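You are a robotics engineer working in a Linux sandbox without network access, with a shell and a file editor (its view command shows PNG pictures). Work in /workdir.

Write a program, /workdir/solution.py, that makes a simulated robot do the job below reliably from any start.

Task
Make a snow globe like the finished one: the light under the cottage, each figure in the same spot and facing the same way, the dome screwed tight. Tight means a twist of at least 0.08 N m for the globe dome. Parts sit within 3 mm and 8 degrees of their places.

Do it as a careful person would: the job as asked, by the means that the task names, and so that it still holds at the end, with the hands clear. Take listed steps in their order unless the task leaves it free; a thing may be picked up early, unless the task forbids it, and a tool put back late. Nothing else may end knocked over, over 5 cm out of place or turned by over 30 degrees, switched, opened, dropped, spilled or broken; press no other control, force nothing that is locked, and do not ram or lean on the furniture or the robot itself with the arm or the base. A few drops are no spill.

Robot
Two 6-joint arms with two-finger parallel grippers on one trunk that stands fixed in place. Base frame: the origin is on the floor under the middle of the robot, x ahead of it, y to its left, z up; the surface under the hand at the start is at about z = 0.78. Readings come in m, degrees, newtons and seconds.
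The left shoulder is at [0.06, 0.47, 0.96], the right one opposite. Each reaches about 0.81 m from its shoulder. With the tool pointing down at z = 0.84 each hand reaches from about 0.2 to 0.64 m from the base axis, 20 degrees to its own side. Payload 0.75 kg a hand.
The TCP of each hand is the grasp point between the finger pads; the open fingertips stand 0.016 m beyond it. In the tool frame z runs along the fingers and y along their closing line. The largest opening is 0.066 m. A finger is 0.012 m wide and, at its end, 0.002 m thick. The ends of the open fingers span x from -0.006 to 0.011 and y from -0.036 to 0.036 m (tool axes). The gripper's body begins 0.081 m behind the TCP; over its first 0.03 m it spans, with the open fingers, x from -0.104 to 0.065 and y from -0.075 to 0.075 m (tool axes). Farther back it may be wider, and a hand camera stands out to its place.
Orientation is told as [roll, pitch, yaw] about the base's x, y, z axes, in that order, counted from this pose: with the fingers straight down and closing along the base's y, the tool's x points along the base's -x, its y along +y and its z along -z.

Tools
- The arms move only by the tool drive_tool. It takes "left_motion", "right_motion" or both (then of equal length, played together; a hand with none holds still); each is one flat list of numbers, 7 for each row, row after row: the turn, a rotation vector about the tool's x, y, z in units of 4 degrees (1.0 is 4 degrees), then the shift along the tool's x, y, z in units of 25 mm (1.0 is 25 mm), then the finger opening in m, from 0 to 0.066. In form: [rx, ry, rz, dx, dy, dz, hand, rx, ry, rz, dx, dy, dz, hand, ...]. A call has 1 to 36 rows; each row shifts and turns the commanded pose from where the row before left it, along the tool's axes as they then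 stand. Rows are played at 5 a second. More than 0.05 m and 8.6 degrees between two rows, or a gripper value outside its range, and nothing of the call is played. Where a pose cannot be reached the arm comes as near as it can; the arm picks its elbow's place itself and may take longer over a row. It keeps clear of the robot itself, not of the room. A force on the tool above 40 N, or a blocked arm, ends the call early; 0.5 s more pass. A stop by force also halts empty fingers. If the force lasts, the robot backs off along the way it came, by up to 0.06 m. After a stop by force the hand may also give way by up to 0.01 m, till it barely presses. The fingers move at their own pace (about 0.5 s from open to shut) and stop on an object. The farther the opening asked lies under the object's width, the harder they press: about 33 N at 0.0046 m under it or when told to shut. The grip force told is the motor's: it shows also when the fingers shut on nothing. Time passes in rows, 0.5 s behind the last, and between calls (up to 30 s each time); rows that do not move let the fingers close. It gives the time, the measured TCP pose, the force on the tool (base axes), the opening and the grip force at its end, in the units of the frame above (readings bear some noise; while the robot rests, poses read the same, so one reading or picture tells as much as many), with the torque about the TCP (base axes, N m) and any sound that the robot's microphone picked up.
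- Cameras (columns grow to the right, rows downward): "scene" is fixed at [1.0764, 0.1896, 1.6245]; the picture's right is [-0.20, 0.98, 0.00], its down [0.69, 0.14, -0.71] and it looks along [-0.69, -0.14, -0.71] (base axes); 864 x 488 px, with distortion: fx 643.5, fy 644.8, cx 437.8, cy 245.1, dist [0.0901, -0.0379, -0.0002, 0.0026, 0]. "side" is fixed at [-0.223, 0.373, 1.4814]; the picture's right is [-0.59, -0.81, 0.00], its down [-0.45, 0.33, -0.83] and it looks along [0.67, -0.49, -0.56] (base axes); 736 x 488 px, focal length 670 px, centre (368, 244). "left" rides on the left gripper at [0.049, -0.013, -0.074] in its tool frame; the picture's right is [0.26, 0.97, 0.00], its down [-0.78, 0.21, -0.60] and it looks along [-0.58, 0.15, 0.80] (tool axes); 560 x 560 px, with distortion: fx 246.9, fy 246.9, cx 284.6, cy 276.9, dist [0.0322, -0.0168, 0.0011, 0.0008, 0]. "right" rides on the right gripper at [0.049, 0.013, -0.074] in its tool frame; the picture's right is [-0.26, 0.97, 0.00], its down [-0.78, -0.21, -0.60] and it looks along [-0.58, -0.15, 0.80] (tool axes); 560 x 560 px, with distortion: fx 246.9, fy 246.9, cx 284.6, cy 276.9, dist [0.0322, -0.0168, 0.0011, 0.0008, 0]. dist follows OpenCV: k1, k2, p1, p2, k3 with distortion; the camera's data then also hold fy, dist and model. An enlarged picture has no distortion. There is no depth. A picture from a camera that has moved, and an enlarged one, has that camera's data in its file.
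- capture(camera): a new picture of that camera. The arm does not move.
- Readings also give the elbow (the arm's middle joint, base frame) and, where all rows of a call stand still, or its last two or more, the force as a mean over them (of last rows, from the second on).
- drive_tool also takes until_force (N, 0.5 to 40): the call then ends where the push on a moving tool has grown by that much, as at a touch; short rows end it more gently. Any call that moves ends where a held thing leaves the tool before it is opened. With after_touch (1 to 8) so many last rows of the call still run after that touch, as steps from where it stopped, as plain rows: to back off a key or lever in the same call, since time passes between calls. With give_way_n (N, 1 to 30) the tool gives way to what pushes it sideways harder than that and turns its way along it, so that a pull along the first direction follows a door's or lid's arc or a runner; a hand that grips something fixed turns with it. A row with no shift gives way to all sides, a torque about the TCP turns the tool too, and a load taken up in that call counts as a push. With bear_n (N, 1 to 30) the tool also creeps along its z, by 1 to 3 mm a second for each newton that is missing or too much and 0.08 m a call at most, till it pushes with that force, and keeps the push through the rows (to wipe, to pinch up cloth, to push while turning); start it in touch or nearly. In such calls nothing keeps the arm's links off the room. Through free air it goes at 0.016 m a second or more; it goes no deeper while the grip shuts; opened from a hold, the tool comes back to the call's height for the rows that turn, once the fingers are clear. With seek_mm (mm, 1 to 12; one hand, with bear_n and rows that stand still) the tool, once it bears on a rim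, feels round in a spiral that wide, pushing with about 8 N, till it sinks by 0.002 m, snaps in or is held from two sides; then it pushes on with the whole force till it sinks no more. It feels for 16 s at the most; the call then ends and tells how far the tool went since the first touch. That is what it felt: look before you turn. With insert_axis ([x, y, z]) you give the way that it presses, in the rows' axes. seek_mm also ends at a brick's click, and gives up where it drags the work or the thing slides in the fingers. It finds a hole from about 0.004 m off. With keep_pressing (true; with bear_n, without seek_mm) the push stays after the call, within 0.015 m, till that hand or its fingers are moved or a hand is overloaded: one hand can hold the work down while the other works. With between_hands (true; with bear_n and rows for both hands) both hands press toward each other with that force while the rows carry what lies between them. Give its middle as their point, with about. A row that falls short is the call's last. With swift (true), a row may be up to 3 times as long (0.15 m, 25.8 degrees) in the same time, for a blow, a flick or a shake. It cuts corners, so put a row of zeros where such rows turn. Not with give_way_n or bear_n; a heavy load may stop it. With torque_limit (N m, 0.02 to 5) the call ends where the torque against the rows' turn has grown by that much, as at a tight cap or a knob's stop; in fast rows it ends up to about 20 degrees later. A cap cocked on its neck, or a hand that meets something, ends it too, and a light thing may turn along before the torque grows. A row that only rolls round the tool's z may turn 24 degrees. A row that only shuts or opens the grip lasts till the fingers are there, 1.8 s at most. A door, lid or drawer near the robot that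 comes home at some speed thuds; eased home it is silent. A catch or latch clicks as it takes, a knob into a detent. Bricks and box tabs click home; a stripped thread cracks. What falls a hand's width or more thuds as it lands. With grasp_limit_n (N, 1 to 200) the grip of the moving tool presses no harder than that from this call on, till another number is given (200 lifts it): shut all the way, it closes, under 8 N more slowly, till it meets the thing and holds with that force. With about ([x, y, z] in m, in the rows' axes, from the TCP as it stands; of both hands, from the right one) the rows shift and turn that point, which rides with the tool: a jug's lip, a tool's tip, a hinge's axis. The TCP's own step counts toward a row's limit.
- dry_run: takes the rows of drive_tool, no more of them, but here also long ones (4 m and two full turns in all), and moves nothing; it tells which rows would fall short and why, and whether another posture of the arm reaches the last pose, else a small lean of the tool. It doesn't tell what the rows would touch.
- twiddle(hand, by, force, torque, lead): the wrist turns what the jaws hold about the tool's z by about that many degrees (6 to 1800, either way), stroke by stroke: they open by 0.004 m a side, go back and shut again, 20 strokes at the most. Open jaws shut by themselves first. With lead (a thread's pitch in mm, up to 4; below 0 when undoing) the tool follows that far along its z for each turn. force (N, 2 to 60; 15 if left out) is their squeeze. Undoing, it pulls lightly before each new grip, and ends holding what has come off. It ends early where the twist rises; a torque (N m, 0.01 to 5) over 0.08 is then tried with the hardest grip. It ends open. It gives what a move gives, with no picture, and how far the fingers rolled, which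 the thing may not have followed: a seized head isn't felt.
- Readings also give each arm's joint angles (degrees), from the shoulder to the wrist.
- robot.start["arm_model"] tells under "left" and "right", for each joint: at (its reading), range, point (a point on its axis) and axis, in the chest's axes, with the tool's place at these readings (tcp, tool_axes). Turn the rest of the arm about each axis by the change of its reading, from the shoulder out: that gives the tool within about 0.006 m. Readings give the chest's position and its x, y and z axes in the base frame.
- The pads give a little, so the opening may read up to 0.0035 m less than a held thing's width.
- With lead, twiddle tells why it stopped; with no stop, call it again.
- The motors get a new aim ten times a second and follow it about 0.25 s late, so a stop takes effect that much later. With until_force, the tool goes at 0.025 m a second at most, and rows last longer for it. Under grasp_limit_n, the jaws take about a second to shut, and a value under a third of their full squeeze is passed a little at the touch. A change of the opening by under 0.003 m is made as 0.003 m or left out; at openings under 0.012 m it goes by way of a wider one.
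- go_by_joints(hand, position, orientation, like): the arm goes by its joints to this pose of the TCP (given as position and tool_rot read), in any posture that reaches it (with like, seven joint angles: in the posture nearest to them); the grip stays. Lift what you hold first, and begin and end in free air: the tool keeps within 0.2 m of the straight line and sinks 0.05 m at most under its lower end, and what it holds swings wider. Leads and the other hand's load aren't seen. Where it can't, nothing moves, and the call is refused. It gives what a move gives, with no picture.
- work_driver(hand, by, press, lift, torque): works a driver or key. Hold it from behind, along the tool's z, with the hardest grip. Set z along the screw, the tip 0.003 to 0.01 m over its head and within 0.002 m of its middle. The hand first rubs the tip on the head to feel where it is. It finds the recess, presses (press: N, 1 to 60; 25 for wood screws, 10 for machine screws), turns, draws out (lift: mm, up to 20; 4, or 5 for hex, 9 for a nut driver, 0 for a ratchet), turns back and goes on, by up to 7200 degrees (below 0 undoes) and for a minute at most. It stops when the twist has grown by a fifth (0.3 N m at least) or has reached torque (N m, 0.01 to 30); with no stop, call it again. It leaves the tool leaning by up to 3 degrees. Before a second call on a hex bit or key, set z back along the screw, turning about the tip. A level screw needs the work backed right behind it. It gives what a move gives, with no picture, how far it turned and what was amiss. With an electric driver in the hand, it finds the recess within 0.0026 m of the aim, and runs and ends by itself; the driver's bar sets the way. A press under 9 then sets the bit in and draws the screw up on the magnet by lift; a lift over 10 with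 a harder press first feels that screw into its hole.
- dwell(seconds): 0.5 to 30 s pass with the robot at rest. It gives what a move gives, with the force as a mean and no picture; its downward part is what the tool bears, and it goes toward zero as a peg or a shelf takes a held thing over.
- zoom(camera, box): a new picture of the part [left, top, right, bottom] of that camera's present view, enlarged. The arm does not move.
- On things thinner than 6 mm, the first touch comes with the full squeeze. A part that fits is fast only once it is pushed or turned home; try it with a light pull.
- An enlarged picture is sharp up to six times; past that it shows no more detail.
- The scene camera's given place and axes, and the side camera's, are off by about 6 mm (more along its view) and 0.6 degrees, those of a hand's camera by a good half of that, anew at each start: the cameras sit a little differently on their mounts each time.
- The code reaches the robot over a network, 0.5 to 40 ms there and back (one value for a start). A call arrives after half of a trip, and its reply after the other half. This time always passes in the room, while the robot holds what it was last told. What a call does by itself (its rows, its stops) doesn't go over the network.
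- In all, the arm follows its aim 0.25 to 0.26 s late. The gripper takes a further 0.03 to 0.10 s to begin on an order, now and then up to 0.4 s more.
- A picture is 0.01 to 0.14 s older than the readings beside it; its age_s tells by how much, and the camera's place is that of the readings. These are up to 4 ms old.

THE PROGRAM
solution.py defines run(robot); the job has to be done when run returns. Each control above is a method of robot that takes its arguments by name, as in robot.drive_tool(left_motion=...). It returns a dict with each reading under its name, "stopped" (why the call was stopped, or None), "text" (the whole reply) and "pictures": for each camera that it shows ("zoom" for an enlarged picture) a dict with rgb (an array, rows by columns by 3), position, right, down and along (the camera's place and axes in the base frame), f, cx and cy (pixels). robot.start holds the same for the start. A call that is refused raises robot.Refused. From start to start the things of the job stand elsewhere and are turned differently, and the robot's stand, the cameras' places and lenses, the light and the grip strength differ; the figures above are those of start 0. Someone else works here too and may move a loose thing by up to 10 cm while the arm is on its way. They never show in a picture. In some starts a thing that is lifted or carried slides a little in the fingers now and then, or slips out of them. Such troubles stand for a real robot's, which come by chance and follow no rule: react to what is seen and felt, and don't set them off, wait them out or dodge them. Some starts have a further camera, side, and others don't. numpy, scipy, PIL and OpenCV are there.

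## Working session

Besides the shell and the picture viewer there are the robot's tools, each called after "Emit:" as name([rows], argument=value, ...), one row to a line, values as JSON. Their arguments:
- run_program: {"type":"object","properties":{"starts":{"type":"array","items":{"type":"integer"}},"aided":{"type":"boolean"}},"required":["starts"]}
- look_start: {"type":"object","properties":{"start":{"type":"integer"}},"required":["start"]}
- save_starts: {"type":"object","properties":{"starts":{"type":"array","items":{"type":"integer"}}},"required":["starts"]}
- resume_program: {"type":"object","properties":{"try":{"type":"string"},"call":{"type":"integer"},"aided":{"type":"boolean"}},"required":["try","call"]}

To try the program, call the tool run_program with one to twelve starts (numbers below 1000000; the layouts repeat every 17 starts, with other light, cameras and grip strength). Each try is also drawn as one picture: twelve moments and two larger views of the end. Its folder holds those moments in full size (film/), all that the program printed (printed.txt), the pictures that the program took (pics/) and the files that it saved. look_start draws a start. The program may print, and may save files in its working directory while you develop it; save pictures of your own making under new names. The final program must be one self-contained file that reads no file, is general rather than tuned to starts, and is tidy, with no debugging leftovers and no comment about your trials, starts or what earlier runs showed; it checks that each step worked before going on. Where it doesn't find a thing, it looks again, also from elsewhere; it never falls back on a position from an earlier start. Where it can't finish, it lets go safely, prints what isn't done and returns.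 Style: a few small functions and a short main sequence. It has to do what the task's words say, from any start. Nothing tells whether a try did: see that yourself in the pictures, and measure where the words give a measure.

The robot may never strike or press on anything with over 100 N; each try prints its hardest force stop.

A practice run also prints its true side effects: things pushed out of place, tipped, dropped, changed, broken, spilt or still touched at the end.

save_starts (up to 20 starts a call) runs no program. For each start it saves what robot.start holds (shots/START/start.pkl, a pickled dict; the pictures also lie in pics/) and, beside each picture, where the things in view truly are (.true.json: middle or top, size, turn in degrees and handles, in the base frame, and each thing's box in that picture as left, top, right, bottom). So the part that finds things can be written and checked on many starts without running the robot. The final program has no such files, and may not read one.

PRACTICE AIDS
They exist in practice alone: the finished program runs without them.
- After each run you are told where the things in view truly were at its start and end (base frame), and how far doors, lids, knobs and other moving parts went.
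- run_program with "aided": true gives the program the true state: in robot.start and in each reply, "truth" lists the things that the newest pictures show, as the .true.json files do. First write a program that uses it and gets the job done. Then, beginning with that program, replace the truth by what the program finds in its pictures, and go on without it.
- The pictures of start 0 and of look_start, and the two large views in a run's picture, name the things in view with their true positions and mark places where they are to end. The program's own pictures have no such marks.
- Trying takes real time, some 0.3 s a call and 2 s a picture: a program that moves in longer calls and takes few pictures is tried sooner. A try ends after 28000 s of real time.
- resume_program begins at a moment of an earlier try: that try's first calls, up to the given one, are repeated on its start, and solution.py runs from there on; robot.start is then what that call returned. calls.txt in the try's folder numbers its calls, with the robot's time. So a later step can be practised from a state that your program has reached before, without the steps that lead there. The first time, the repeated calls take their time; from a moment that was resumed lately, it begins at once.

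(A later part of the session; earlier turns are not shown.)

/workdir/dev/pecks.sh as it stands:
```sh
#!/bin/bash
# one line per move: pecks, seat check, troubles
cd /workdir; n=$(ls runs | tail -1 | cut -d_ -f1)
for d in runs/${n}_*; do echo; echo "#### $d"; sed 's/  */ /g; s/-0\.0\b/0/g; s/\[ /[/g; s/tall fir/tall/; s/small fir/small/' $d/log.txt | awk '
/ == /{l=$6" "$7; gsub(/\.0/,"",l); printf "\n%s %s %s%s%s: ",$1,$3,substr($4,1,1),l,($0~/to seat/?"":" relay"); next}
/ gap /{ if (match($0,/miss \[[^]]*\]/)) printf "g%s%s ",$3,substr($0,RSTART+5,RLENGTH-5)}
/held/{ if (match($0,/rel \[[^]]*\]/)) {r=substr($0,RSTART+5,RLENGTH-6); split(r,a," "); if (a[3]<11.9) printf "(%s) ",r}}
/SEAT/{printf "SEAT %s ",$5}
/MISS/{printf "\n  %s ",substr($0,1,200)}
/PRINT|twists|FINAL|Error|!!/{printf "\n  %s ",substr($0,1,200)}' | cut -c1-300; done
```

Emit:
run_program(starts=[216,217,218,219], aided=true)

```text
start 216: the program ran to its end; ended at 928 s after 519 calls; force stops 0; side effects: none; picture: runs/046_start216/film.png
truly, at the start (base frame, m): globe plinth middle [0.46, -0.079, 0.798], turned 8.0 degrees; button light middle [0.303, 0.031, 0.808], turned -103.0 degrees; toy cottage middle [0.255, 0.011, 0.8], turned 74.0 degrees; tall fir middle [0.477, 0.057, 0.818], turned 110.0 degrees; small fir middle [0.269, -0.08, 0.807], turned -53.0 degrees; toy deer middle [0.323, 0.111, 0.81], turned -91.0 degrees; toy lantern middle [0.394, 0.165, 0.819], turned -91.0 degrees; globe dome middle [0.362, -0.251, 0.85], turned 10.0 degrees; figure board middle [0.358, 0.111, 0.788], turned -91.0 degrees; finished snow globe middle [0.407, -0.422, 0.863], turned -81.0 degrees; soft dusting brush middle [0.524, -0.36, 0.785], turned -87.0 degrees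; flat paintbrush middle [0.559, -0.35, 0.785], turned -82.0 degrees; small sorting dish middle [0.625, -0.24, 0.793], turned -90.0 degrees; paste spatula middle [0.676, -0.056, 0.787], turned -147.0 degrees; clear wrapper middle [0.587, 0.022, 0.785], its own corners [[0.553, 0.026, 0.78], [0.561, 0.002, 0.78], [0.62, 0.025, 0.78], [0.615, 0.039, 0.781]], 72% lying open; snow paint jar lid middle [0.73, -0.25, 0.838], turned -130.0 degrees
truly, at the end (base frame, m): globe plinth middle [0.457, -0.088, 0.798], turned -14.0 degrees; button light middle [0.462, -0.067, 0.817], turned -98.0 degrees; toy cottage middle [0.463, -0.067, 0.832], turned -13.0 degrees; tall fir middle [0.424, -0.072, 0.844], turned 75.0 degrees; small fir middle [0.494, -0.089, 0.833], turned -90.0 degrees; toy deer middle [0.438, -0.112, 0.83], turned -14.0 degrees; toy lantern middle [0.472, -0.122, 0.839], turned -66.0 degrees; globe dome middle [0.457, -0.088, 0.876], turned 86.0 degrees; finished snow globe middle [0.407, -0.422, 0.863], turned -81.0 degrees; soft dusting brush middle [0.524, -0.36, 0.785], turned -87.0 degrees; paper hat cutout middle [0.576, 0.428, 0.781], turned 101.0 degrees; foam tape roll middle [0.599, 0.51, 0.785], turned -90.0 degrees; flat paintbrush middle [0.559, -0.35, 0.785], turned -82.0 degrees; plywood sledge shape middle [0.611, 0.442, 0.783], turned 70.0 degrees; paper poinsettia middle [0.614, 0.445, 0.78], turned 63.0 degrees; greeting card middle [0.58, 0.68, 0.78], turned -84.0 degrees
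The snow globe is finished.

start 217: the program ran to its end; ended at 1058 s after 500 calls; force stops 0; side effects: none; picture: runs/046_start217/film.png
truly, at the start (base frame, m): globe plinth middle [0.426, -0.14, 0.798], turned -96.0 degrees; button light middle [0.461, 0.07, 0.792], turned 81.0 degrees; toy cottage middle [0.326, 0.154, 0.816], turned -50.0 degrees; tall fir middle [0.297, -0.098, 0.818], turned 131.0 degrees; small fir middle [0.499, 0.086, 0.807], turned -79.0 degrees; toy deer middle [0.3, 0.071, 0.81], turned -91.0 degrees; toy lantern middle [0.372, 0.125, 0.819], turned -91.0 degrees; globe dome middle [0.352, -0.317, 0.85], turned 123.0 degrees; figure board middle [0.335, 0.071, 0.788], turned -91.0 degrees; clear wrapper middle [0.587, -0.028, 0.785], its own corners [[0.553, -0.024, 0.78], [0.561, -0.048, 0.78], [0.62, -0.025, 0.78], [0.615, -0.011, 0.781]], 72% lying open; fox card middle [0.579, 0.277, 0.781], turned -48.0 degrees; paste spatula middle [0.676, -0.106, 0.787], turned -147.0 degrees; fine paintbrush middle [0.65, -0.05, 0.783], turned 23.0 degrees; frosted paper sprig middle [0.604, 0.301, 0.78], turned 45.0 degrees; paper deer cutout middle [0.627, 0.282, 0.781], turned 23.0 degrees; small sorting dish middle [0.625, -0.29, 0.793], turned -90.0 degrees
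truly, at the end (base frame, m): globe plinth middle [0.431, -0.138, 0.798], turned -98.0 degrees; button light middle [0.453, -0.141, 0.817], turned -12.0 degrees; toy cottage middle [0.453, -0.141, 0.832], turned -98.0 degrees; tall fir middle [0.444, -0.104, 0.844], turned -48.0 degrees; small fir middle [0.434, -0.174, 0.833], turned 130.0 degrees; toy deer middle [0.405, -0.121, 0.83], turned -98.0 degrees; toy lantern middle [0.398, -0.155, 0.839], turned -143.0 degrees; globe dome middle [0.431, -0.138, 0.876], turned -91.0 degrees; finished snow globe middle [0.367, -0.493, 0.863], turned -85.0 degrees; soft dusting brush middle [0.524, -0.41, 0.785], turned -87.0 degrees; flat paintbrush middle [0.559, -0.4, 0.785], turned -82.0 degrees; foam tape roll middle [0.599, 0.46, 0.785], turned -90.0 degrees; greeting card middle [0.58, 0.63, 0.78], turned -84.0 degrees; paper hat cutout middle [0.576, 0.378, 0.781], turned 101.0 degrees; plywood sledge shape middle [0.611, 0.392, 0.783], turned 70.0 degrees; paper poinsettia middle [0.614, 0.395, 0.78], turned 63.0 degrees
The snow globe is finished.

start 218: the program ran to its end; ended at 847 s after 411 calls; force stops 0; side effects: none; picture: runs/046_start218/film.png
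truly, at the start (base frame, m): globe plinth middle [0.357, -0.158, 0.798], turned 21.0 degrees; button light middle [0.473, 0.054, 0.792], turned -164.0 degrees; toy cottage middle [0.451, 0.126, 0.8], turned -128.0 degrees; tall fir middle [0.369, 0.047, 0.824], turned -98.0 degrees; small fir middle [0.452, -0.016, 0.807], turned 90.0 degrees; toy deer middle [0.3, 0.056, 0.81], turned -98.0 degrees; toy lantern middle [0.377, 0.102, 0.819], turned -98.0 degrees; globe dome middle [0.335, -0.32, 0.85], turned -90.0 degrees; figure board middle [0.335, 0.052, 0.788], turned -98.0 degrees; clear wrapper middle [0.587, -0.028, 0.785], its own corners [[0.553, -0.024, 0.78], [0.561, -0.048, 0.78], [0.62, -0.025, 0.78], [0.615, -0.011, 0.781]], 72% lying open; fox card middle [0.579, 0.277, 0.781], turned -48.0 degrees; frosted paper sprig middle [0.604, 0.301, 0.78], turned 45.0 degrees; paper deer cutout middle [0.627, 0.282, 0.781], turned 23.0 degrees; paper hat cutout middle [0.576, 0.378, 0.781], turned 101.0 degrees; fine paintbrush middle [0.65, -0.05, 0.783], turned 23.0 degrees; Christmas frame middle [0.707, 0.122, 0.794], turned -86.0 degrees
truly, at the end (base frame, m): globe plinth middle [0.356, -0.157, 0.798], turned 20.0 degrees; button light middle [0.348, -0.137, 0.817], turned -156.0 degrees; toy cottage middle [0.349, -0.136, 0.832], turned 20.0 degrees; tall fir middle [0.32, -0.162, 0.844], turned -124.0 degrees; small fir middle [0.387, -0.137, 0.833], turned -114.0 degrees; toy deer middle [0.354, -0.187, 0.83], turned 19.0 degrees; toy lantern middle [0.387, -0.177, 0.839], turned 45.0 degrees; globe dome middle [0.356, -0.157, 0.876], turned -144.0 degrees; finished snow globe middle [0.365, -0.48, 0.863], turned -75.0 degrees; soft dusting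 brush middle [0.524, -0.41, 0.785], turned -87.0 degrees; foam tape roll middle [0.599, 0.46, 0.785], turned -90.0 degrees; flat paintbrush middle [0.559, -0.4, 0.785], turned -82.0 degrees; greeting card middle [0.58, 0.63, 0.78], turned -84.0 degrees; paper hat cutout middle [0.576, 0.378, 0.781], turned 101.0 degrees; plywood sledge shape middle [0.611, 0.392, 0.783], turned 70.0 degrees; paper poinsettia middle [0.614, 0.395, 0.78], turned 63.0 degrees
Trying again: the cottage faces the other way
The snow globe is finished.

start 219: the program did not end by itself; ended at 90 s after 182 calls; force stops 0; side effects: none; picture: runs/046_start219/film.png
truly, at the start (base frame, m): globe plinth middle [0.383, -0.142, 0.798], turned -91.0 degrees; button light middle [0.261, 0.12, 0.792], turned 39.0 degrees; toy cottage middle [0.313, 0.229, 0.795], turned 1.0 degrees; tall fir middle [0.463, 0.027, 0.818], turned -100.0 degrees; small fir middle [0.27, -0.05, 0.807], turned 103.0 degrees; toy deer middle [0.319, 0.07, 0.81], turned -92.0 degrees; toy lantern middle [0.391, 0.123, 0.819], turned -92.0 degrees; globe dome middle [0.368, -0.324, 0.85], turned 132.0 degrees; figure board middle [0.354, 0.069, 0.788], turned -92.0 degrees; clear wrapper middle [0.587, -0.028, 0.785], its own corners [[0.553, -0.024, 0.78], [0.561, -0.048, 0.78], [0.62, -0.025, 0.78], [0.615, -0.011, 0.781]], 72% lying open; fox card middle [0.579, 0.277, 0.781], turned -48.0 degrees; frosted paper sprig middle [0.604, 0.301, 0.78], turned 45.0 degrees; paste spatula middle [0.676, -0.106, 0.787], turned -147.0 degrees; paper deer cutout middle [0.627, 0.282, 0.781], turned 23.0 degrees; fine paintbrush middle [0.65, -0.05, 0.783], turned 23.0 degrees; paper hat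 cutout middle [0.576, 0.378, 0.781], turned 101.0 degrees
truly, at the end (base frame, m): globe plinth middle [0.383, -0.142, 0.798], turned -91.0 degrees; button light middle [0.261, 0.12, 0.792], turned 39.0 degrees; toy cottage middle [0.313, 0.229, 0.795], turned 1.0 degrees; tall fir middle [0.463, 0.027, 0.818], turned -100.0 degrees; small fir middle [0.27, -0.05, 0.807], turned 103.0 degrees; toy deer middle [0.319, 0.07, 0.81], turned -92.0 degrees; toy lantern middle [0.391, 0.123, 0.819], turned -92.0 degrees; globe dome middle [0.368, -0.324, 0.85], turned 132.0 degrees; finished snow globe middle [0.38, -0.497, 0.863], turned -87.0 degrees; soft dusting brush middle [0.524, -0.41, 0.785], turned -87.0 degrees; foam tape roll middle [0.599, 0.46, 0.785], turned -90.0 degrees; greeting card middle [0.58, 0.63, 0.78], turned -84.0 degrees; flat paintbrush middle [0.559, -0.4, 0.785], turned -82.0 degrees; paper hat cutout middle [0.576, 0.378, 0.781], turned 101.0 degrees; plywood sledge shape middle [0.611, 0.392, 0.783], turned 70.0 degrees; paper poinsettia middle [0.614, 0.395, 0.78], turned 63.0 degrees
Trying again: neither hand has a way to bring the light to its place
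Trying again: neither hand has a way to bring the light to its place
Trying again: neither hand has a way to bring the light to its place
Trying again: neither hand has a way to bring the light to its place
Trying again: neither hand has a way to bring the light to its place
Trying again: neither hand has a way to bring the light to its place
Trying again: neither hand has a way to bring the light to its place
Trying again: neither hand has a way to bring the light to its place
Trying again: neither hand has a way to bring the light to its place
Trying again: neither hand has a way to bring the light to its place
Trying again: neither hand has a way to bring the light to its place
Trying again: neither hand has a way to bring the light to its place
Trying again: neither hand has a way to bring the light to its place
Trying again: neither hand has a way to bring the light to its place
Trying again: neither hand has a way to bring the light to its place
```

```bash
cd /workdir; dev/pecks.sh | grep -v "twists [0-9-]"
```

```text
#### runs/046_start216

9 light r[19 19]: 
44 light r[9 10]: g14.2[0.0 0.2 -0.4] (-0.7 -0.5 0.3) (-0.4 -0.3 0.2) SEAT 0.69 
116 cottage r[20 20]: g36.8[0.6 0.6 -0.9] (-0.8 0.6 10.8) (-3.9 -1.1 2.9) (-0.5 -0.1 1.8) (-0.4 -0.3 -0.4) SEAT 0.87 
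222 deer l[11 10] relay: 
242 deer l[11 10] relay: g7.4[-0.3 0.4 1.0] 
295 deer r[20 20]: g7.4[-0.2 -0.1 -1.3] (-1.0 0.5 3.7) (-0.8 0.7 1.1) SEAT 0.62 
352 small r[-19 -20]: g20.2[0.9 -0.6 -1.7] (0.6 0.3 5.1) (0.6 0.0 0.3) SEAT 0.55 
439 lantern l[11 10] relay: g12.5[-0.1 0.9 0.2] 
490 lantern r[20 20]: g12.4[-0.9 -0.3 -0.2] (-0.5 -0.2 1.1) (-0.1 0.6 -0.1) SEAT 0.90 
552 tall r[39 40]: g24.5[-0.2 0.3 0.5] (-0.3 -0.6 3.1) (0.4 -0.1 0.1) SEAT 0.82 
621 dome r[20 20]: g24.6[0.7 -0.1 0.8] (1.3 1.7 11.5) (-0.4 0.0 8.4) (-0.1 -0.1 8.3) SEAT 0.52 g24.7[0.0 0.5 0.3] 
   923 twists height 0.2 
   928 PRINT The snow globe is finished. 
   928 FINAL lig ok cot ok tal ok sma ok dee ok lan ok dom ok plinth [0.457, -0.088] -14.0 

#### runs/046_start217

9 light r[29 30]: 
42 light r[39 40]: g14.1[-0.5 0.4 0.3] (2.1 2.0 -0.7) (1.8 3.4 -0.6) (1.7 2.0 -0.3) (1.7 3.6 -0.3) (-1.1 -0.8 1.1) (-1.6 -2.0 -0.9) SEAT 0.73 
151 cottage l[20 20] relay: 
172 cottage r[40 40]: g36.6[-1.3 -0.9 -0.6] (-0.5 0.9 11.4) (-0.8 2.0 3.9) (-1.7 2.0 8.1) (-0.4 0.3 0.2) (-0.3 1.9 0.2) SEAT 0.74 
276 deer r[20 20]: g7.4[-0.2 -0.8 0.2] (0.2 0.6 10.8) (0.8 0.3 2.5) SEAT 0.62 
337 small l[31 30] relay: g20.4[0.7 -0.4 0.5] 
387 small r[-10 -10]: g20.0[0.3 -0.1 -0.3] (1.1 2.6 9.4) (-2.9 -3.2 9.5) (0.7 0.2 3.3) (0.4 0.3 0.3) SEAT 0.61 
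509 lantern r[40 40]: g12.2[-0.3 -0.3 -1.6] (-0.2 -0.3 2.9) (0.0 0.2 -0.1) SEAT 0.87 
582 tall r[0 0]: g24.4[-0.7 0.1 -0.9] (-1.6 -3.6 8.8) (-0.8 0.4 7.7) (-0.7 -0.5 0) SEAT 0.69 
677 dome r[9 10]: g24.4[-0.6 0.1 0.6] (1.2 1.9 9.5) (2.5 1.3 9.2) (2.2 0.6 8.9) (1.5 1.4 10.9) (-5.2 -3.3 10.7) (-4.1 -1.4 10.6) (0.1 -0.2 6.6) (0.0 -0.2 6.5) SEAT 0.45 g24.4[0.3 -0.4 -0.3] 
   1051 twists height -0.4 
   1058 PRINT The snow globe is finished. 
   1058 FINAL lig ok cot ok tal ok sma ok dee ok lan ok dom ok plinth [0.431, -0.138] -98.0 

#### runs/046_start218

9 light l[20 20] relay: 
42 light l[30 30]: g14.3[0.3 0.1 -1.1] (-0.2 -0.1 0) (-0.5 -1.4 -0.1) SEAT 0.66 
119 cottage l[30 30]: 
   132 PRINT Trying again: the cottage faces the other way 
136 cottage l[9 10] relay: 
156 cottage l[-1 0] relay: g36.7[0.2 -1.0 0.7] 
247 cottage l[40 40]: g36.7[-0.2 -0.2 -0.2] (-0.6 0.8 8.3) (-0.5 0.1 -0.5) (-0.4 -0.1 -0.5) SEAT 0.87 
326 deer r[10 10]: 
347 deer r[10 10]: g7.5[-0.6 0.3 1.1] (0 0.4 2.7) (0.3 0.3 1.2) SEAT 0.61 
413 small r[20 20]: g20.5[-0.6 0.5 0.0] (0.4 0.4 3.0) (0.2 0.6 -0.2) SEAT 0.79 
482 lantern r[40 40]: g12.3[0.1 -0.1 -2.0] (-0.8 -0.8 9.3) (0.8 -1.4 0.2) SEAT 0.79 
568 tall r[20 20]: g24.4[0.1 1.2 2.0] (-0.1 -0.3 2.3) (0.2 -0.3 0) SEAT 0.73 
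635 dome r[10 10]: g24.2[-0.7 -0.2 -0.6] (-0.2 -0.1 6.6) (-0.2 -0.1 6.7) SEAT 0.48 g24.4[-0.7 0.3 0.5] 
   840 twists height 0.3 
   847 PRINT The snow globe is finished. 
   847 FINAL lig ok cot ok tal ok sma ok dee ok lan ok dom ok plinth [0.356, -0.157] 20.0 

#### runs/046_start219

   9 PRINT Trying again: neither hand has a way to bring the light to its place 
   9 PRINT Trying again: neither hand has a way to bring the light to its place 
   9 PRINT Trying again: neither hand has a way to bring the light to its place 
   9 PRINT Trying again: neither hand has a way to bring the light to its place 
   9 PRINT Trying again: neither hand has a way to bring the light to its place 
   9 PRINT Trying again: neither hand has a way to bring the light to its place 
   9 PRINT Trying again: neither hand has a way to bring the light to its place 
   9 PRINT Trying again: neither hand has a way to bring the light to its place 
   9 PRINT Trying again: neither hand has a way to bring the light to its place 
   9 PRINT Trying again: neither hand has a way to bring the light to its place 
   9 PRINT Trying again: neither hand has a way to bring the light to its place 
   9 PRINT Trying again: neither hand has a way to bring the light to its place 
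   9 PRINT Trying again: neither hand has a way to bring the light to its place 
   9 PRINT Trying again: neither hand has a way to bring the light to its place 
   9 PRINT Trying again: neither hand has a way to bring the light to its place 
```

```bash
cd /workdir; ls runs/046_start219 | head -50; echo; head -c 5000 runs/046_start219/log.txt; echo; tail -5 runs/046_start219/printed.txt; tail -5 runs/046_start219/calls.txt; wc -l src/*.py
```

```text
calls.txt
cp0.pkl
cp108.pkl
cp119.pkl
cp130.pkl
cp141.pkl
cp152.pkl
cp163.pkl
cp174.pkl
cp20.pkl
cp31.pkl
cp42.pkl
cp53.pkl
cp64.pkl
cp75.pkl
cp86.pkl
cp97.pkl
film
film.png
log.txt
pics
printed.txt
solution.py
v001_findplinth.jpg
v002_findsample.jpg
v003_finddome.jpg
v004_findboard.jpg
v005_findcottage.jpg
v006_findtallfir.jpg
v007_findsmallfir.jpg
v008_findlantern.jpg
v009_finddeer.jpg
v010_findlight.jpg
v011_findtallfir.jpg
v012_findlantern.jpg
v013_findlight.jpg
v014_findtallfir.jpg
v015_findlantern.jpg
v016_findlight.jpg
v017_findtallfir.jpg
v018_findlantern.jpg
v019_findlight.jpg
v020_findtallfir.jpg
v021_findlantern.jpg
v022_findlight.jpg
v023_findtallfir.jpg
v024_findlantern.jpg
v025_findlight.jpg
v026_findtallfir.jpg
v027_findlantern.jpg

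    0 CP 0 survey
    9 SURVEY v10 pli 69 0.392,-0.139,0 y-91 | sam 59 0.390,-0.489,0 y-1 | dom 66 0.378,-0.318,0 | boa 47 0.337,0.053,0 y178 | cot 93 0.323,0.214,30 y1 tilt137 | tal 81 0.471,0.029,0 | sma 84 0.282,-0.048,0 | lan 66 0.396,0.124,0 | dee 79 0.337,0.072,16 y-92 | lig 76 0.272,0.120,0
    9 PRINT Trying again: neither hand has a way to bring the light to its place
    9 CP 20 survey
    9 SURVEY v13 tal 80 0.471,0.029,0 | lan 66 0.396,0.124,0 | lig 76 0.272,0.120,0
    9 PRINT Trying again: neither hand has a way to bring the light to its place
    9 CP 31 survey
    9 SURVEY v16 tal 81 0.471,0.029,0 | lan 67 0.396,0.124,0 | lig 76 0.272,0.120,0
    9 PRINT Trying again: neither hand has a way to bring the light to its place
    9 CP 42 survey
    9 SURVEY v19 tal 80 0.471,0.029,0 | lan 67 0.396,0.124,0 | lig 77 0.272,0.120,0
    9 PRINT Trying again: neither hand has a way to bring the light to its place
    9 CP 53 survey
    9 SURVEY v22 tal 81 0.471,0.029,0 | lan 67 0.396,0.124,0 | lig 76 0.272,0.120,0
    9 PRINT Trying again: neither hand has a way to bring the light to its place
    9 CP 64 survey
    9 SURVEY v25 tal 80 0.471,0.029,0 | lan 67 0.396,0.124,0 | lig 76 0.272,0.120,0
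    9 PRINT Trying again: neither hand has a way to bring the light to its place
    9 CP 75 survey
    9 SURVEY v28 tal 80 0.471,0.029,0 | lan 66 0.396,0.124,0 | lig 76 0.272,0.120,0
    9 PRINT Trying again: neither hand has a way to bring the light to its place
    9 CP 86 survey
    9 SURVEY v31 tal 80 0.471,0.029,0 | lan 66 0.396,0.124,0 | lig 77 0.272,0.120,0
    9 PRINT Trying again: neither hand has a way to bring the light to its place
    9 CP 97 survey
    9 SURVEY v34 tal 81 0.471,0.029,0 | lan 66 0.396,0.124,0 | lig 76 0.272,0.120,0
    9 PRINT Trying again: neither hand has a way to bring the light to its place
    9 CP 108 survey
    9 SURVEY v37 tal 81 0.471,0.029,0 | lan 66 0.396,0.124,0 | lig 76 0.272,0.120,0
    9 PRINT Trying again: neither hand has a way to bring the light to its place
    9 CP 119 survey
    9 SURVEY v40 tal 81 0.471,0.029,0 | lan 66 0.396,0.124,0 | lig 76 0.272,0.120,0
    9 PRINT Trying again: neither hand has a way to bring the light to its place
    9 CP 130 survey
    9 SURVEY v43 tal 80 0.471,0.029,0 | lan 67 0.396,0.124,0 | lig 76 0.272,0.120,0
    9 PRINT Trying again: neither hand has a way to bring the light to its place
    9 CP 141 survey
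    9 SURVEY v46 tal 81 0.471,0.029,0 | lan 67 0.396,0.124,0 | lig 76 0.272,0.120,0
    9 PRINT Trying again: neither hand has a way to bring the light to its place
    9 CP 152 survey
    9 SURVEY v49 tal 81 0.471,0.029,0 | lan 67 0.396,0.124,0 | lig 76 0.272,0.120,0
    9 PRINT Trying again: neither hand has a way to bring the light to its place
    9 CP 163 survey
    9 SURVEY v52 tal 81 0.471,0.029,0 | lan 67 0.396,0.124,0 | lig 76 0.272,0.120,0
    9 PRINT Trying again: neither hand has a way to bring the light to its place
    9 CP 174 survey

Trying again: neither hand has a way to bring the light to its place
Trying again: neither hand has a way to bring the light to its place
Trying again: neither hand has a way to bring the light to its place
Trying again: neither hand has a way to bring the light to its place
Trying again: neither hand has a way to bring the light to its place
178 89.8 s zoom
179 89.9 s zoom
180 89.9 s zoom
181 89.9 s zoom
182 89.9 s zoom
  191 src/a_geom.py
  202 src/b_view.py
   34 src/c_kin.py
  158 src/d_arm.py
  162 src/e_plan.py
  195 src/f_bench.py
  284 src/g_skills.py
   77 src/h_main.py
 1303 total
```

```bash
cd /workdir; cat src/a_geom.py src/b_view.py
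```

```text
import collections
import copy
import itertools
import operator

import cv2
import numpy as np
from scipy.spatial import ConvexHull
from scipy.spatial.transform import Rotation

MM, TABLE = 0.001, 0.78
X, Y, Z = np.eye(3)
inv = np.linalg.inv
norm = np.linalg.norm
first = operator.itemgetter(0)


# ---------------------------------------------------------------- poses (4 x 4 matrices)

def pose(p=(0, 0, 0), R=np.eye(3)):
    T = np.eye(4)
    T[:3, :3], T[:3, 3] = R, p
    return T


def turn(axis, degrees):
    return pose(R=cv2.Rodrigues(np.radians(degrees) * np.asarray(axis, float))[0])


def raised(T, height):
    return pose(height * Z) @ T


def rotvec(T):
    return Rotation.from_matrix(T[:3, :3]).as_rotvec()


def place(T, points):
    return points @ T[:3, :3].T + T[:3, 3]


def unit(v):
    return v / (norm(v, axis=-1, keepdims=True) + 1e-12)


def nudged(T, step):
    """T shifted by step[:3] and turned about its own origin by step[3:], in outer axes."""
    return pose(T[:3, 3] + step[:3], cv2.Rodrigues(np.array(step[3:], float))[0] @ T[:3, :3])


def step_to(A, B):
    return np.r_[B[:3, 3] - A[:3, 3], rotvec(B @ inv(A))]


def angle(a, b):
    return np.degrees(np.arccos(np.clip(unit(a) @ unit(b), -1, 1)))


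def heading(v):
    return np.degrees(np.arctan2(v[1], v[0]))


# ---------------------------------------------------------------- shapes

class Shape:
    """A body made of convex pieces (colour, corners in mm), with points along its edges."""

    def __init__(self, *pieces, spacing=0.8):
        self.pieces, self.planes, rows = pieces, [], []
        for k, (_, corners) in enumerate(pieces):
            hull = ConvexHull(np.array(corners, float) * MM)
            faces = hull.equations
            self.planes.append(faces[np.unique(faces.round(5), axis=0, return_index=True)[1]])
            for i, c in itertools.product(range(len(faces)), range(3)):
                j = hull.neighbors[i, c]
                if j > i and faces[i, :3] @ faces[j, :3] < 0.99999:
                    a, b = hull.points[np.delete(hull.simplices[i], c)]
                    n = max(1, round(norm(b - a) / (spacing * MM)))
                    rows += [[*(a + (b - a) * (s + 0.5) / n), *unit(b - a), *faces[i, :3], *faces[j, :3], k]
                             for s in range(n)]
        rows = np.array(rows)
        colours = np.array([colour for colour, _ in pieces])[rows[:, 12].astype(int)]
        seam = np.zeros(len(rows), bool)
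        for (colour, _), planes in zip(pieces, self.planes):
            for one, other in (rows[:, 6:9], rows[:, 9:12]), (rows[:, 9:12], rows[:, 6:9]):
                seam |= (colours == colour) & (depth(planes, rows[:, :3] + (0.4 * one - 0.1 * other) * MM) < 0)
        self.points, self.along, self.left, self.right = np.split(rows[~seam, :12], 4, axis=1)
        self.colours = colours[~seam]
        self.corners = np.vstack([corners for _, corners in pieces]) * MM
        self.middle = (self.corners.min(0) + self.corners.max(0)) / 2
        self.radius = norm(self.corners - self.middle, axis=1).max()

    def hides(self, eye, points):
        """Which of the points (own frame) cannot be seen from the eye."""
        hidden = np.zeros(len(points), bool)
        for planes in self.planes:
            start = planes[:, :3] @ eye[:, None] + planes[:, 3:] + 0.03 * MM
            rate = planes[:, :3] @ (points - eye).T
            at = -start / np.where(abs(rate) < 1e-12, 1e-12, rate)
            hidden |= np.where(rate < 0, at, 0).max(0) < np.where(rate >= 0, at, 1).min(0).clip(max=1)
        return hidden

    def outline(self, T, eye, others=()):
        """The visible edges at pose T: points, outward and lengthwise directions, colours, and which are creases."""
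        own_eye = place(inv(T), eye)
        ray = self.points - own_eye
        a, b = (ray * self.left).sum(1), (ray * self.right).sum(1)
        crease = (a < 0) & (b < 0) & ((self.left * self.right).sum(1) < 0.75)
        keep = np.flatnonzero((a * b < 0) | crease)
        keep = keep[~self.hides(own_eye, self.points[keep])]
        for shape, U in others:
            keep = keep[~shape.hides(place(inv(U), eye), place(inv(U) @ T, self.points[keep]))]
        out = unit(np.cross(self.along[keep], ray[keep]))
        out *= np.sign((out * (self.left + self.right)[keep]).sum(1) + 1e-9)[:, None]
        return (place(T, self.points[keep]), out @ T[:3, :3].T, self.along[keep] @ T[:3, :3].T,
                self.colours[keep], crease[keep])


def depth(planes, points):
    """Roughly how far the points lie outside a convex piece (below 0: inside)."""
    return (points @ planes[:, :3].T + planes[:, 3]).max(-1)


def lathe(*rings, at=(0, 0), sides=36):
    a = np.linspace(0, 2 * np.pi, sides, endpoint=False)
    return np.vstack([np.c_[at[0] + r * np.cos(a), at[1] + r * np.sin(a), z + 0 * a] for r, z in rings])


def hoop(inner, outer, height, sides=48):
    corners = lathe((inner, 0), (inner, height), (outer, 0), (outer, height), sides=sides).reshape(4, sides, 3)
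    return [corners[:, [k - 1, k]].reshape(-1, 3) for k in range(sides)]


def box(xs, ys, zs):
    return np.array(list(itertools.product(xs, ys, zs)))


def slab(half, *xz):
    return np.array([(x, y, z) for x, z in xz for y in (-half, half)])


def fir(*tiers):
    return Shape(("tan", lathe((3.2, 0), (4, 0.8), (4, 9.5))), ("tan", lathe((8, 9.5), (8, 19.5))),
                 *[("green", lathe((r, z), (r, z + 3), (top_r, top_z))) for r, z, top_r, top_z in tiers])


FINGER = np.array([[16, 0, 9.3, 0, 1.85], [-25, -14.5, 17.7, 3.9, 19.3], [-75, -22, 34, 3, 32]])  # z, x span, y span


def fingers(gap, stages=2):
    """The two fingers in the tool's frame; with one stage, only their well-known outer ends."""
    cuts = [[box((a, b), side * (gap / MM / 2 + np.array([c, d])), [z]) for z, a, b, c, d in FINGER] for side in (-1, 1)]
    return Shape(*[("black", np.vstack(cut[k:k + 2])) for cut in cuts for k in range(stages)], spacing=stages ** 4)


DEER_SIDE = [
    [(-11.4, 13.3), (-8.4, 13.3), (-7.7, 24.3), (-10.5, 24.3)], [(-6.4, 13.3), (-3.6, 13.3), (-4.1, 24.3), (-6.7, 24.3)],
    [(1.2, 13.3), (4.1, 13.3), (4.3, 24.3), (1.6, 24.3)], [(6.5, 13.3), (9.3, 13.3), (8.3, 24.3), (5.5, 24.3)],
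    [(-10.5, 24.1), (8.3, 24.3), (9.5, 28.8), (8.8, 31.1), (4.6, 33.2), (-7.7, 32.8), (-10.7, 30.3), (-11.3, 27.8)],
    [(4.6, 33.2), (7.3, 39.6), (10.3, 40), (10.7, 35.6), (8.8, 31.1)],
    [(10.3, 40), (14.7, 38.8), (15.5, 36.9), (14.2, 35.1), (10.7, 35.6)],
    [(3.8, 46.5), (4.9, 47.1), (8.7, 40.8), (7.3, 39.6)], [(11.1, 46.6), (12.3, 46.1), (10.3, 40), (8.7, 40.8)],
    [(-14, 32.7), (-13, 33.9), (-9.4, 31.8), (-11, 29.8)]]
SHAPES = {
    "light": Shape(("pale", lathe((7.2, 0), (8, 0.8), (8, 16))), ("yellow", lathe((4, 16), (4, 21), (2, 24)))),
    "cottage": Shape(("red", box((-18, 18), (-14, 14), (0, 26))),
                     ("white", np.vstack([box((-19, 19), (-16, 16), (26, 26.4)), box((-19, 19), [0], [41])]))),
    "tall fir": fir((12.9, 19.5, 7.05, 38.17), (10.57, 38.17, 4.56, 56.83), (7.69, 56.83, 0.7, 75.5)),
    "small fir": fir((10.91, 19.5, 5.95, 30.83), (8.93, 30.83, 3.87, 42.17), (6.55, 42.17, 0.6, 53.5)),
    "lantern": Shape(("black", lathe((3.2, 0), (4, 0.8), (4, 9.5))), ("black", lathe((7, 9.5), (7, 17.5), (3, 20.5))),
                     ("black", lathe((3, 20.5), (3, 48.5))), ("yellow", lathe((6, 48.5), (6, 57.5))),
                     ("black", lathe((7, 57.5), (7, 59.5), (1, 65.5)))),
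    "deer": Shape(("brown", box((-7, 7), (-4, 4), (0, 9.5))), ("brown", box((-13, 13), (-4, 4), (9.5, 13.4))),
                  *[("brown", slab(4, *corners)) for corners in DEER_SIDE]),
    "board": Shape(("wood", box((-85, 85), (-62.5, 62.5), (15.8, 16))),
                   ("brown", box((-84.8, 84.8), (-62.3, 62.3), (0, 15.9))), spacing=3),
    "dome": Shape(*[("gold", arc) for arc in hoop(55.6, 60, 11.2)],
                  ("gold", lathe((13.1, 123.4), (13.1, 137.3), (7, 141), sides=108)), spacing=3.5),
    "plinth": Shape(("red", lathe((66, 0), (66, 5), sides=72)), ("red", lathe((63, 5), (63, 10), (61, 25), sides=72)),
                    ("white", lathe((54.05, 35.9), (54.05, 36), sides=72)),
                    *[("hole", lathe((4.25, 36), (4.25, 36.02), at=at, sides=24)) for at in ((-36, 8), (36, 8), (22, -30))],
                    ("hole", box((-21.25, -6.75), (-32.25, -23.75), (36, 36.02))),
                    ("white", box((-18.4, 18.4), (7.6, 36.4), (36, 36.02))), spacing=1.5),
}
SEATS = {  # where each part's foot belongs in the plinth's frame, as in the finished globe
    "light": (0, 22, 25), "cottage": (0, 22, 32), "tall fir": (-36, 8, 26.5), "small fir": (36, 8, 26.5),
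    "deer": (-14, -28, 26.5), "lantern": (22, -30, 26.5), "dome": (0, 0, 25)}
RIMS = {"light": 7, "cottage": 4, "dome": 11}      # how deep each goes into the plinth (mm); pegs go 9.5 mm deep
THREAD, PITCH = 6.5 * MM, 4 * MM                   # how high above its seat the loose dome rests, and its way in one turn
SHAPES["sample"] = Shape(*SHAPES["plinth"].pieces[:2], ("gold", lathe((60, 25), (60, 36.2), sides=48)),
                         ("white", lathe((54, 36.2), (54, 36.3))), ("gold", SHAPES["dome"].pieces[-1][1][::3] + 25 * Z), spacing=2)


# ---------------------------------------------------------------- pictures and pose fitting

TINTS = {  # ln(red / green), ln(blue / green), how far each may be off, and the range of brightness
    "white": (0, 0, 0.08, 0.1, 110, 999), "pale": (0, 0, 0.08, 0.1, 40, 999),
    "black": (0.04, -0.03, 0.18, 0.2, 1, 110), "hole": (0, 0, 9, 9, 1, 170),
    "red": (0.95, -0.03, 0.55, 0.2, 25, 999), "green": (-0.42, -0.33, 0.27, 0.26, 9, 999),
    "yellow": (0.12, -0.72, 0.16, 0.33, 80, 999), "gold": (0.15, -0.6, 0.16, 0.35, 45, 999),
    "tan": (0.13, -0.26, 0.12, 0.15, 45, 999), "pane": (0.1, -0.56, 0.18, 0.42, 60, 999),
    "brown": (0.3, -0.32, 0.26, 0.33, 9, 175), "wood": (0.2, -0.34, 0.12, 0.2, 55, 999)}


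class View:
    """One picture with its camera, whose pose is `frame`."""

    def __init__(self, picture):
        self.rgb = cv2.GaussianBlur(np.asarray(picture["rgb"], np.float32), (0, 0), 0.7)
        self.frame = pose(picture["position"], np.c_[picture["right"], picture["down"], picture["along"]])
        self.f = np.array([picture["f"], picture.get("fy", picture["f"])])
        self.centre = np.array([picture["cx"], picture["cy"]])
        self.k1, self.k2 = picture.get("dist", (0, 0))[:2]
        self.size = np.array(self.rgb.shape[1::-1])
        self.tints = {}

    @property
    def eye(self):
        return self.frame[:3, 3]

    def pixels(self, points):
        x, y, z = np.tensordot(self.frame[:3, :3], points - self.eye, (0, -1))
        z = z.clip(0.005)
        r = ((x * x + y * y) / (z * z)).clip(max=3)
        scale = (1 + self.k1 * r + self.k2 * r * r) / z
        return np.stack([self.centre[0] + self.f[0] * scale * x, self.centre[1] + self.f[1] * scale * y], -1)

    def pixel_size(self, point):
        return max((point - self.eye) @ self.frame[:3, 2], 0.02) / self.f[0]

    def shows(self, points, margin=2):
        uv = self.pixels(points)
        return ((uv > margin) & (uv < self.size - 1 - margin)).all(-1)

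    def sample(self, image, points, border=cv2.BORDER_CONSTANT):
        """The image's values at a two-dimensional array of points in space."""
        uv = self.pixels(points).astype(np.float32) - 0.5
        return cv2.remap(image, uv[..., 0], uv[..., 1], cv2.INTER_LINEAR, borderMode=border)

    def tint(self, colour):
        """For each pixel: how well it suits the colour (0 to 1), and its own colour on a scale where 1 is a clear step."""
        if colour not in self.tints:
            u, v, du, dv, dark, bright = TINTS[colour]
            r, g, b = np.log(self.rgb + 8).transpose(2, 0, 1)
            light = self.rgb.max(2) + 1
            miss = ((r - g - u) / du) ** 2 + ((b - g - v) / dv) ** 2
            suits = 1 / (1 + miss ** 3 + (dark / light) ** 8 + (light / bright) ** 8)
            self.tints[colour] = np.dstack([suits, np.sqrt(self.rgb) / 3])
        return self.tints[colour]


def enlarged(robot, camera, view, points, margin):
    """A new picture of the part of the camera's view that holds the points, with a margin (m) round them."""
    uv = view.pixels(points).clip(0, view.size)
    span = np.ptp(uv, axis=0) + 2 * margin / view.pixel_size(points.mean(0))
    half = view.size * np.clip((span / view.size).max(), 1 / 6, 1) / 2
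    centre = ((uv.min(0) + uv.max(0)) / 2).clip(half, view.size - half)
    return robot.zoom(camera=camera, box=np.r_[centre - half, centre + half].round().tolist())["pictures"]["zoom"]


def pasted(pictures, size, scale):
    """One view, enlarged by scale, made of several pictures of the same camera."""
    whole = {key: value * scale if key in ("f", "cx", "cy") else value for key, value in pictures[0].items()}
    canvas = np.zeros((round(size[1] * scale), round(size[0] * scale), 3), np.uint8)
    for part in pictures:
        s = whole["f"] / part["f"]
        shift = [whole[c] - s * part[c] + (s - 1) / 2 for c in ("cx", "cy")]
        cv2.warpAffine(part["rgb"], np.c_[s * np.eye(2), shift], canvas.shape[1::-1], canvas, borderMode=cv2.BORDER_TRANSPARENT)
    return View({**whole, "rgb": canvas})


def grid(reach, step, a=X, b=Y):
    s = np.arange(-round(reach / step), round(reach / step) + 1) * step
    return (s[:, None, None] * a + s[:, None] * b).reshape(-1, 3)


def match(view, shape, poses, shifts, grain, others=()):
    """Of all the poses, each shifted in all the ways, the one whose outline best parts its colours from the rest."""
    best = 0.0, poses[0]
    for T in poses:
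        points, out, _, colours, crease = shape.outline(T, view.eye, others)
        score, total = np.zeros(len(shifts)), 0
        for colour in set(colours[~crease]):
            k = np.flatnonzero((colours == colour) & ~crease)
            weight, k = min(len(k), 40) ** 0.5, k[::len(k) // 40 + 1]
            inner, outer = (view.sample(view.tint(colour), points[k] + s * out[k] + shifts[:, None]) for s in (-grain, grain))
            contrast = np.sqrt((inner - outer) ** 2 @ np.ones(4, np.float32)).clip(max=1)
            score += weight * np.log(0.02 + (inner[..., 0] * (0.2 + 0.8 * contrast)).mean(1))
            total += weight
        if total and np.exp(score.max() / total) > best[0]:
            best = np.exp(score.max() / total), pose(shifts[score.argmax()]) @ T
    return best


def edge_candidates(view, outline, reach):
    """For each outline point, offsets (m) of the picture's edges across it, and how well each suits."""
    points, out, along, colours, crease = outline
    pixel = view.pixel_size(points.mean(0))
    n = int(np.clip(reach / pixel, 4, 80)) + 3
    offsets = np.arange(-n, n + 1) * pixel
    across = points[:, None] + out[:, None] * offsets[:, None]
    rgb = np.mean([view.sample(view.rgb, across + s * pixel * along[:, None], cv2.BORDER_REPLICATE) for s in (-1.5, 0, 1.5)], 0)
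    slope = norm(rgb[:, 2:] - rgb[:, :-2], axis=2) / np.sqrt(rgb[:, 1:-1].mean(2) + 20)
    before, mid, after = slope[:, 1:-3], slope[:, 2:-2], slope[:, 3:-1]
    shift = 0.5 * (before - after) / np.minimum(before - 2 * mid + after, -1e-6)
    sharp = (mid - 0.5 * (slope[:, :-4] + slope[:, 4:])).clip(0) * ((mid > before) & (mid >= after))
    tint = np.zeros(across.shape[:2])
    for colour in set(colours):
        tint[colours == colour] = view.sample(view.tint(colour), across[colours == colour])[..., 0]
    inner, outer = tint[:, :-6], tint[:, 6:]
    suits = np.where(crease[:, None], np.maximum(inner, outer), inner * (1 - 0.3 * outer))
    return offsets[3:-3] + pixel * shift.clip(-0.5, 0.5), sharp ** 2 / (sharp ** 2 + 0.3 ** 2) * (0.1 + 0.9 * suits), pixel


def refine(view, shape, T, spread, reach=2 * MM, others=(), pivot=None):
    """Fit the shape's pose to the picture's edges. `spread` is how far T may be off (mm x 3, degrees x 3) at the pivot,
    or else at its origin. Gives the pose and the share of its outline that was found."""
    start, share, lever = T, 0.0, np.eye(6)
    lever[:3, 3:] = 0 if pivot is None else np.cross(np.eye(3), pivot - T[:3, 3]).T
    prior = lever.T @ np.diag((np.array(spread) * np.r_[MM, MM, MM, np.radians([1, 1, 1])]) ** -2.0) @ lever
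    for width in reach * np.array([1, 0.6, 0.3, 0.12, 0.05]):
        outline = shape.outline(T, view.eye, others)
        outline = [a[view.shows(outline[0])] for a in outline]
        points, out, crease = outline[0], outline[1], outline[4]
        if (~crease).sum() < 12:
            return start, 0.0
        offsets, weight, pixel = edge_candidates(view, outline, 2 * width)
        J = np.c_[out, np.cross(points - T[:3, 3], out)]
        step, drift = np.zeros(6), step_to(start, T)
        for sigma in np.maximum(width * np.linspace(0.7, 0.35, 6), 0.8 * pixel):
            w = weight * np.exp(-0.5 * ((offsets - (J @ step)[:, None]) / sigma) ** 2)
            w /= (w.sum(1, keepdims=True) + 0.15) * (sigma + 0.1 * MM) ** 2 * len(points) / 100
            step = np.linalg.solve(J.T @ (J * w.sum(1)[:, None]) + prior, J.T @ (w * offsets).sum(1) - prior @ drift)
        T = nudged(T, step)
        near = abs(offsets - (J @ step)[:, None]) < pixel + 0.15 * MM
        share = (weight * near).max(1)[~crease].mean()
    return T, share


def support(view, shape, T, others):
    """How well the picture bears out a pose: the length of the edges that are found in it, times their share."""
    outline = shape.outline(T, view.eye, others)
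    if len(outline[0]) < 3:
        return 0.0
    offsets, weight, pixel = edge_candidates(view, outline, 0)
    lengths = norm(np.cross(outline[2], unit(outline[0] - view.eye)), axis=1)
    return ((weight * (abs(offsets) < pixel + 0.15 * MM)).max(1) @ lengths) ** 2 / lengths.sum()


# ---------------------------------------------------------------- finding things

Kind = collections.namedtuple("Kind", "colour grain yaws lying")
KINDS = {  # telling colour, search step, yaws to try, and how else it may lie (turns about its x and y)
    "plinth": Kind("white", 2.5 * MM, range(0, 360, 6), []),
    "sample": Kind("gold", 2.5 * MM, [0], []),
    "dome": Kind("gold", 2.5 * MM, [0], []),
    "board": Kind("wood", 3 * MM, range(0, 180, 6), []),
    "cottage": Kind("red", 1.5 * MM, range(0, 180, 10), [(137.4, 0), (85.6, 0), (0, 87.8)]),
    "tall fir": Kind("green", 1.5 * MM, [0], [(0, 97.1)]),
    "small fir": Kind("green", 1.5 * MM, [0], [(0, 99.9)]),
    "lantern": Kind("yellow", 1.2 * MM, [0], [(0, 90)]),
    "deer": Kind("brown", 1.2 * MM, range(0, 360, 10), [(90, 0), (-90, 0)]),
    "light": Kind("yellow", 1.2 * MM, [0], [(0, 90)])}


def resting(name, xy, level, lying=(0, 0), yaw=0):
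    """The pose of a thing that rests at this level with its middle over xy."""
    T = turn(Z, yaw) @ turn(X, lying[0]) @ turn(Y, lying[1])
    corners = place(T, SHAPES[name].corners)
    return pose([*(xy - place(T, SHAPES[name].middle)[:2]), level - corners[:, 2].min()]) @ T


def facing(view, T):
    """The cottage's pose, turned so that its window is on the side where it is seen; None if no long wall tells."""
    for U in (T, T @ turn(Z, 180)):
        window = place(U, np.array([7, -14, 14]) * MM + grid(4 * MM, MM, X, Z))
        if unit(window[0] - view.eye) @ U[:3, 1] > 0.22:
            pane, wall = (view.sample(view.tint(colour), window[None])[..., 0].mean() for colour in ("pane", "red"))
            if pane > 0.3 or wall > 0.6:
                return U if pane > 0.3 else U @ turn(Z, 180)
    return None


def faced(name, view, T):
    """A thing's pose, put right if it is the cottage and the view shows it the other way round."""
    U = facing(view, T) if name == "cottage" else None
    return T if U is None else U


def spun(name, T, degrees):
    """The thing's pose turned about the upright through its middle."""
    middle = place(T, SHAPES[name].middle)
    return pose(middle) @ turn(Z, degrees) @ pose(-middle) @ T
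```

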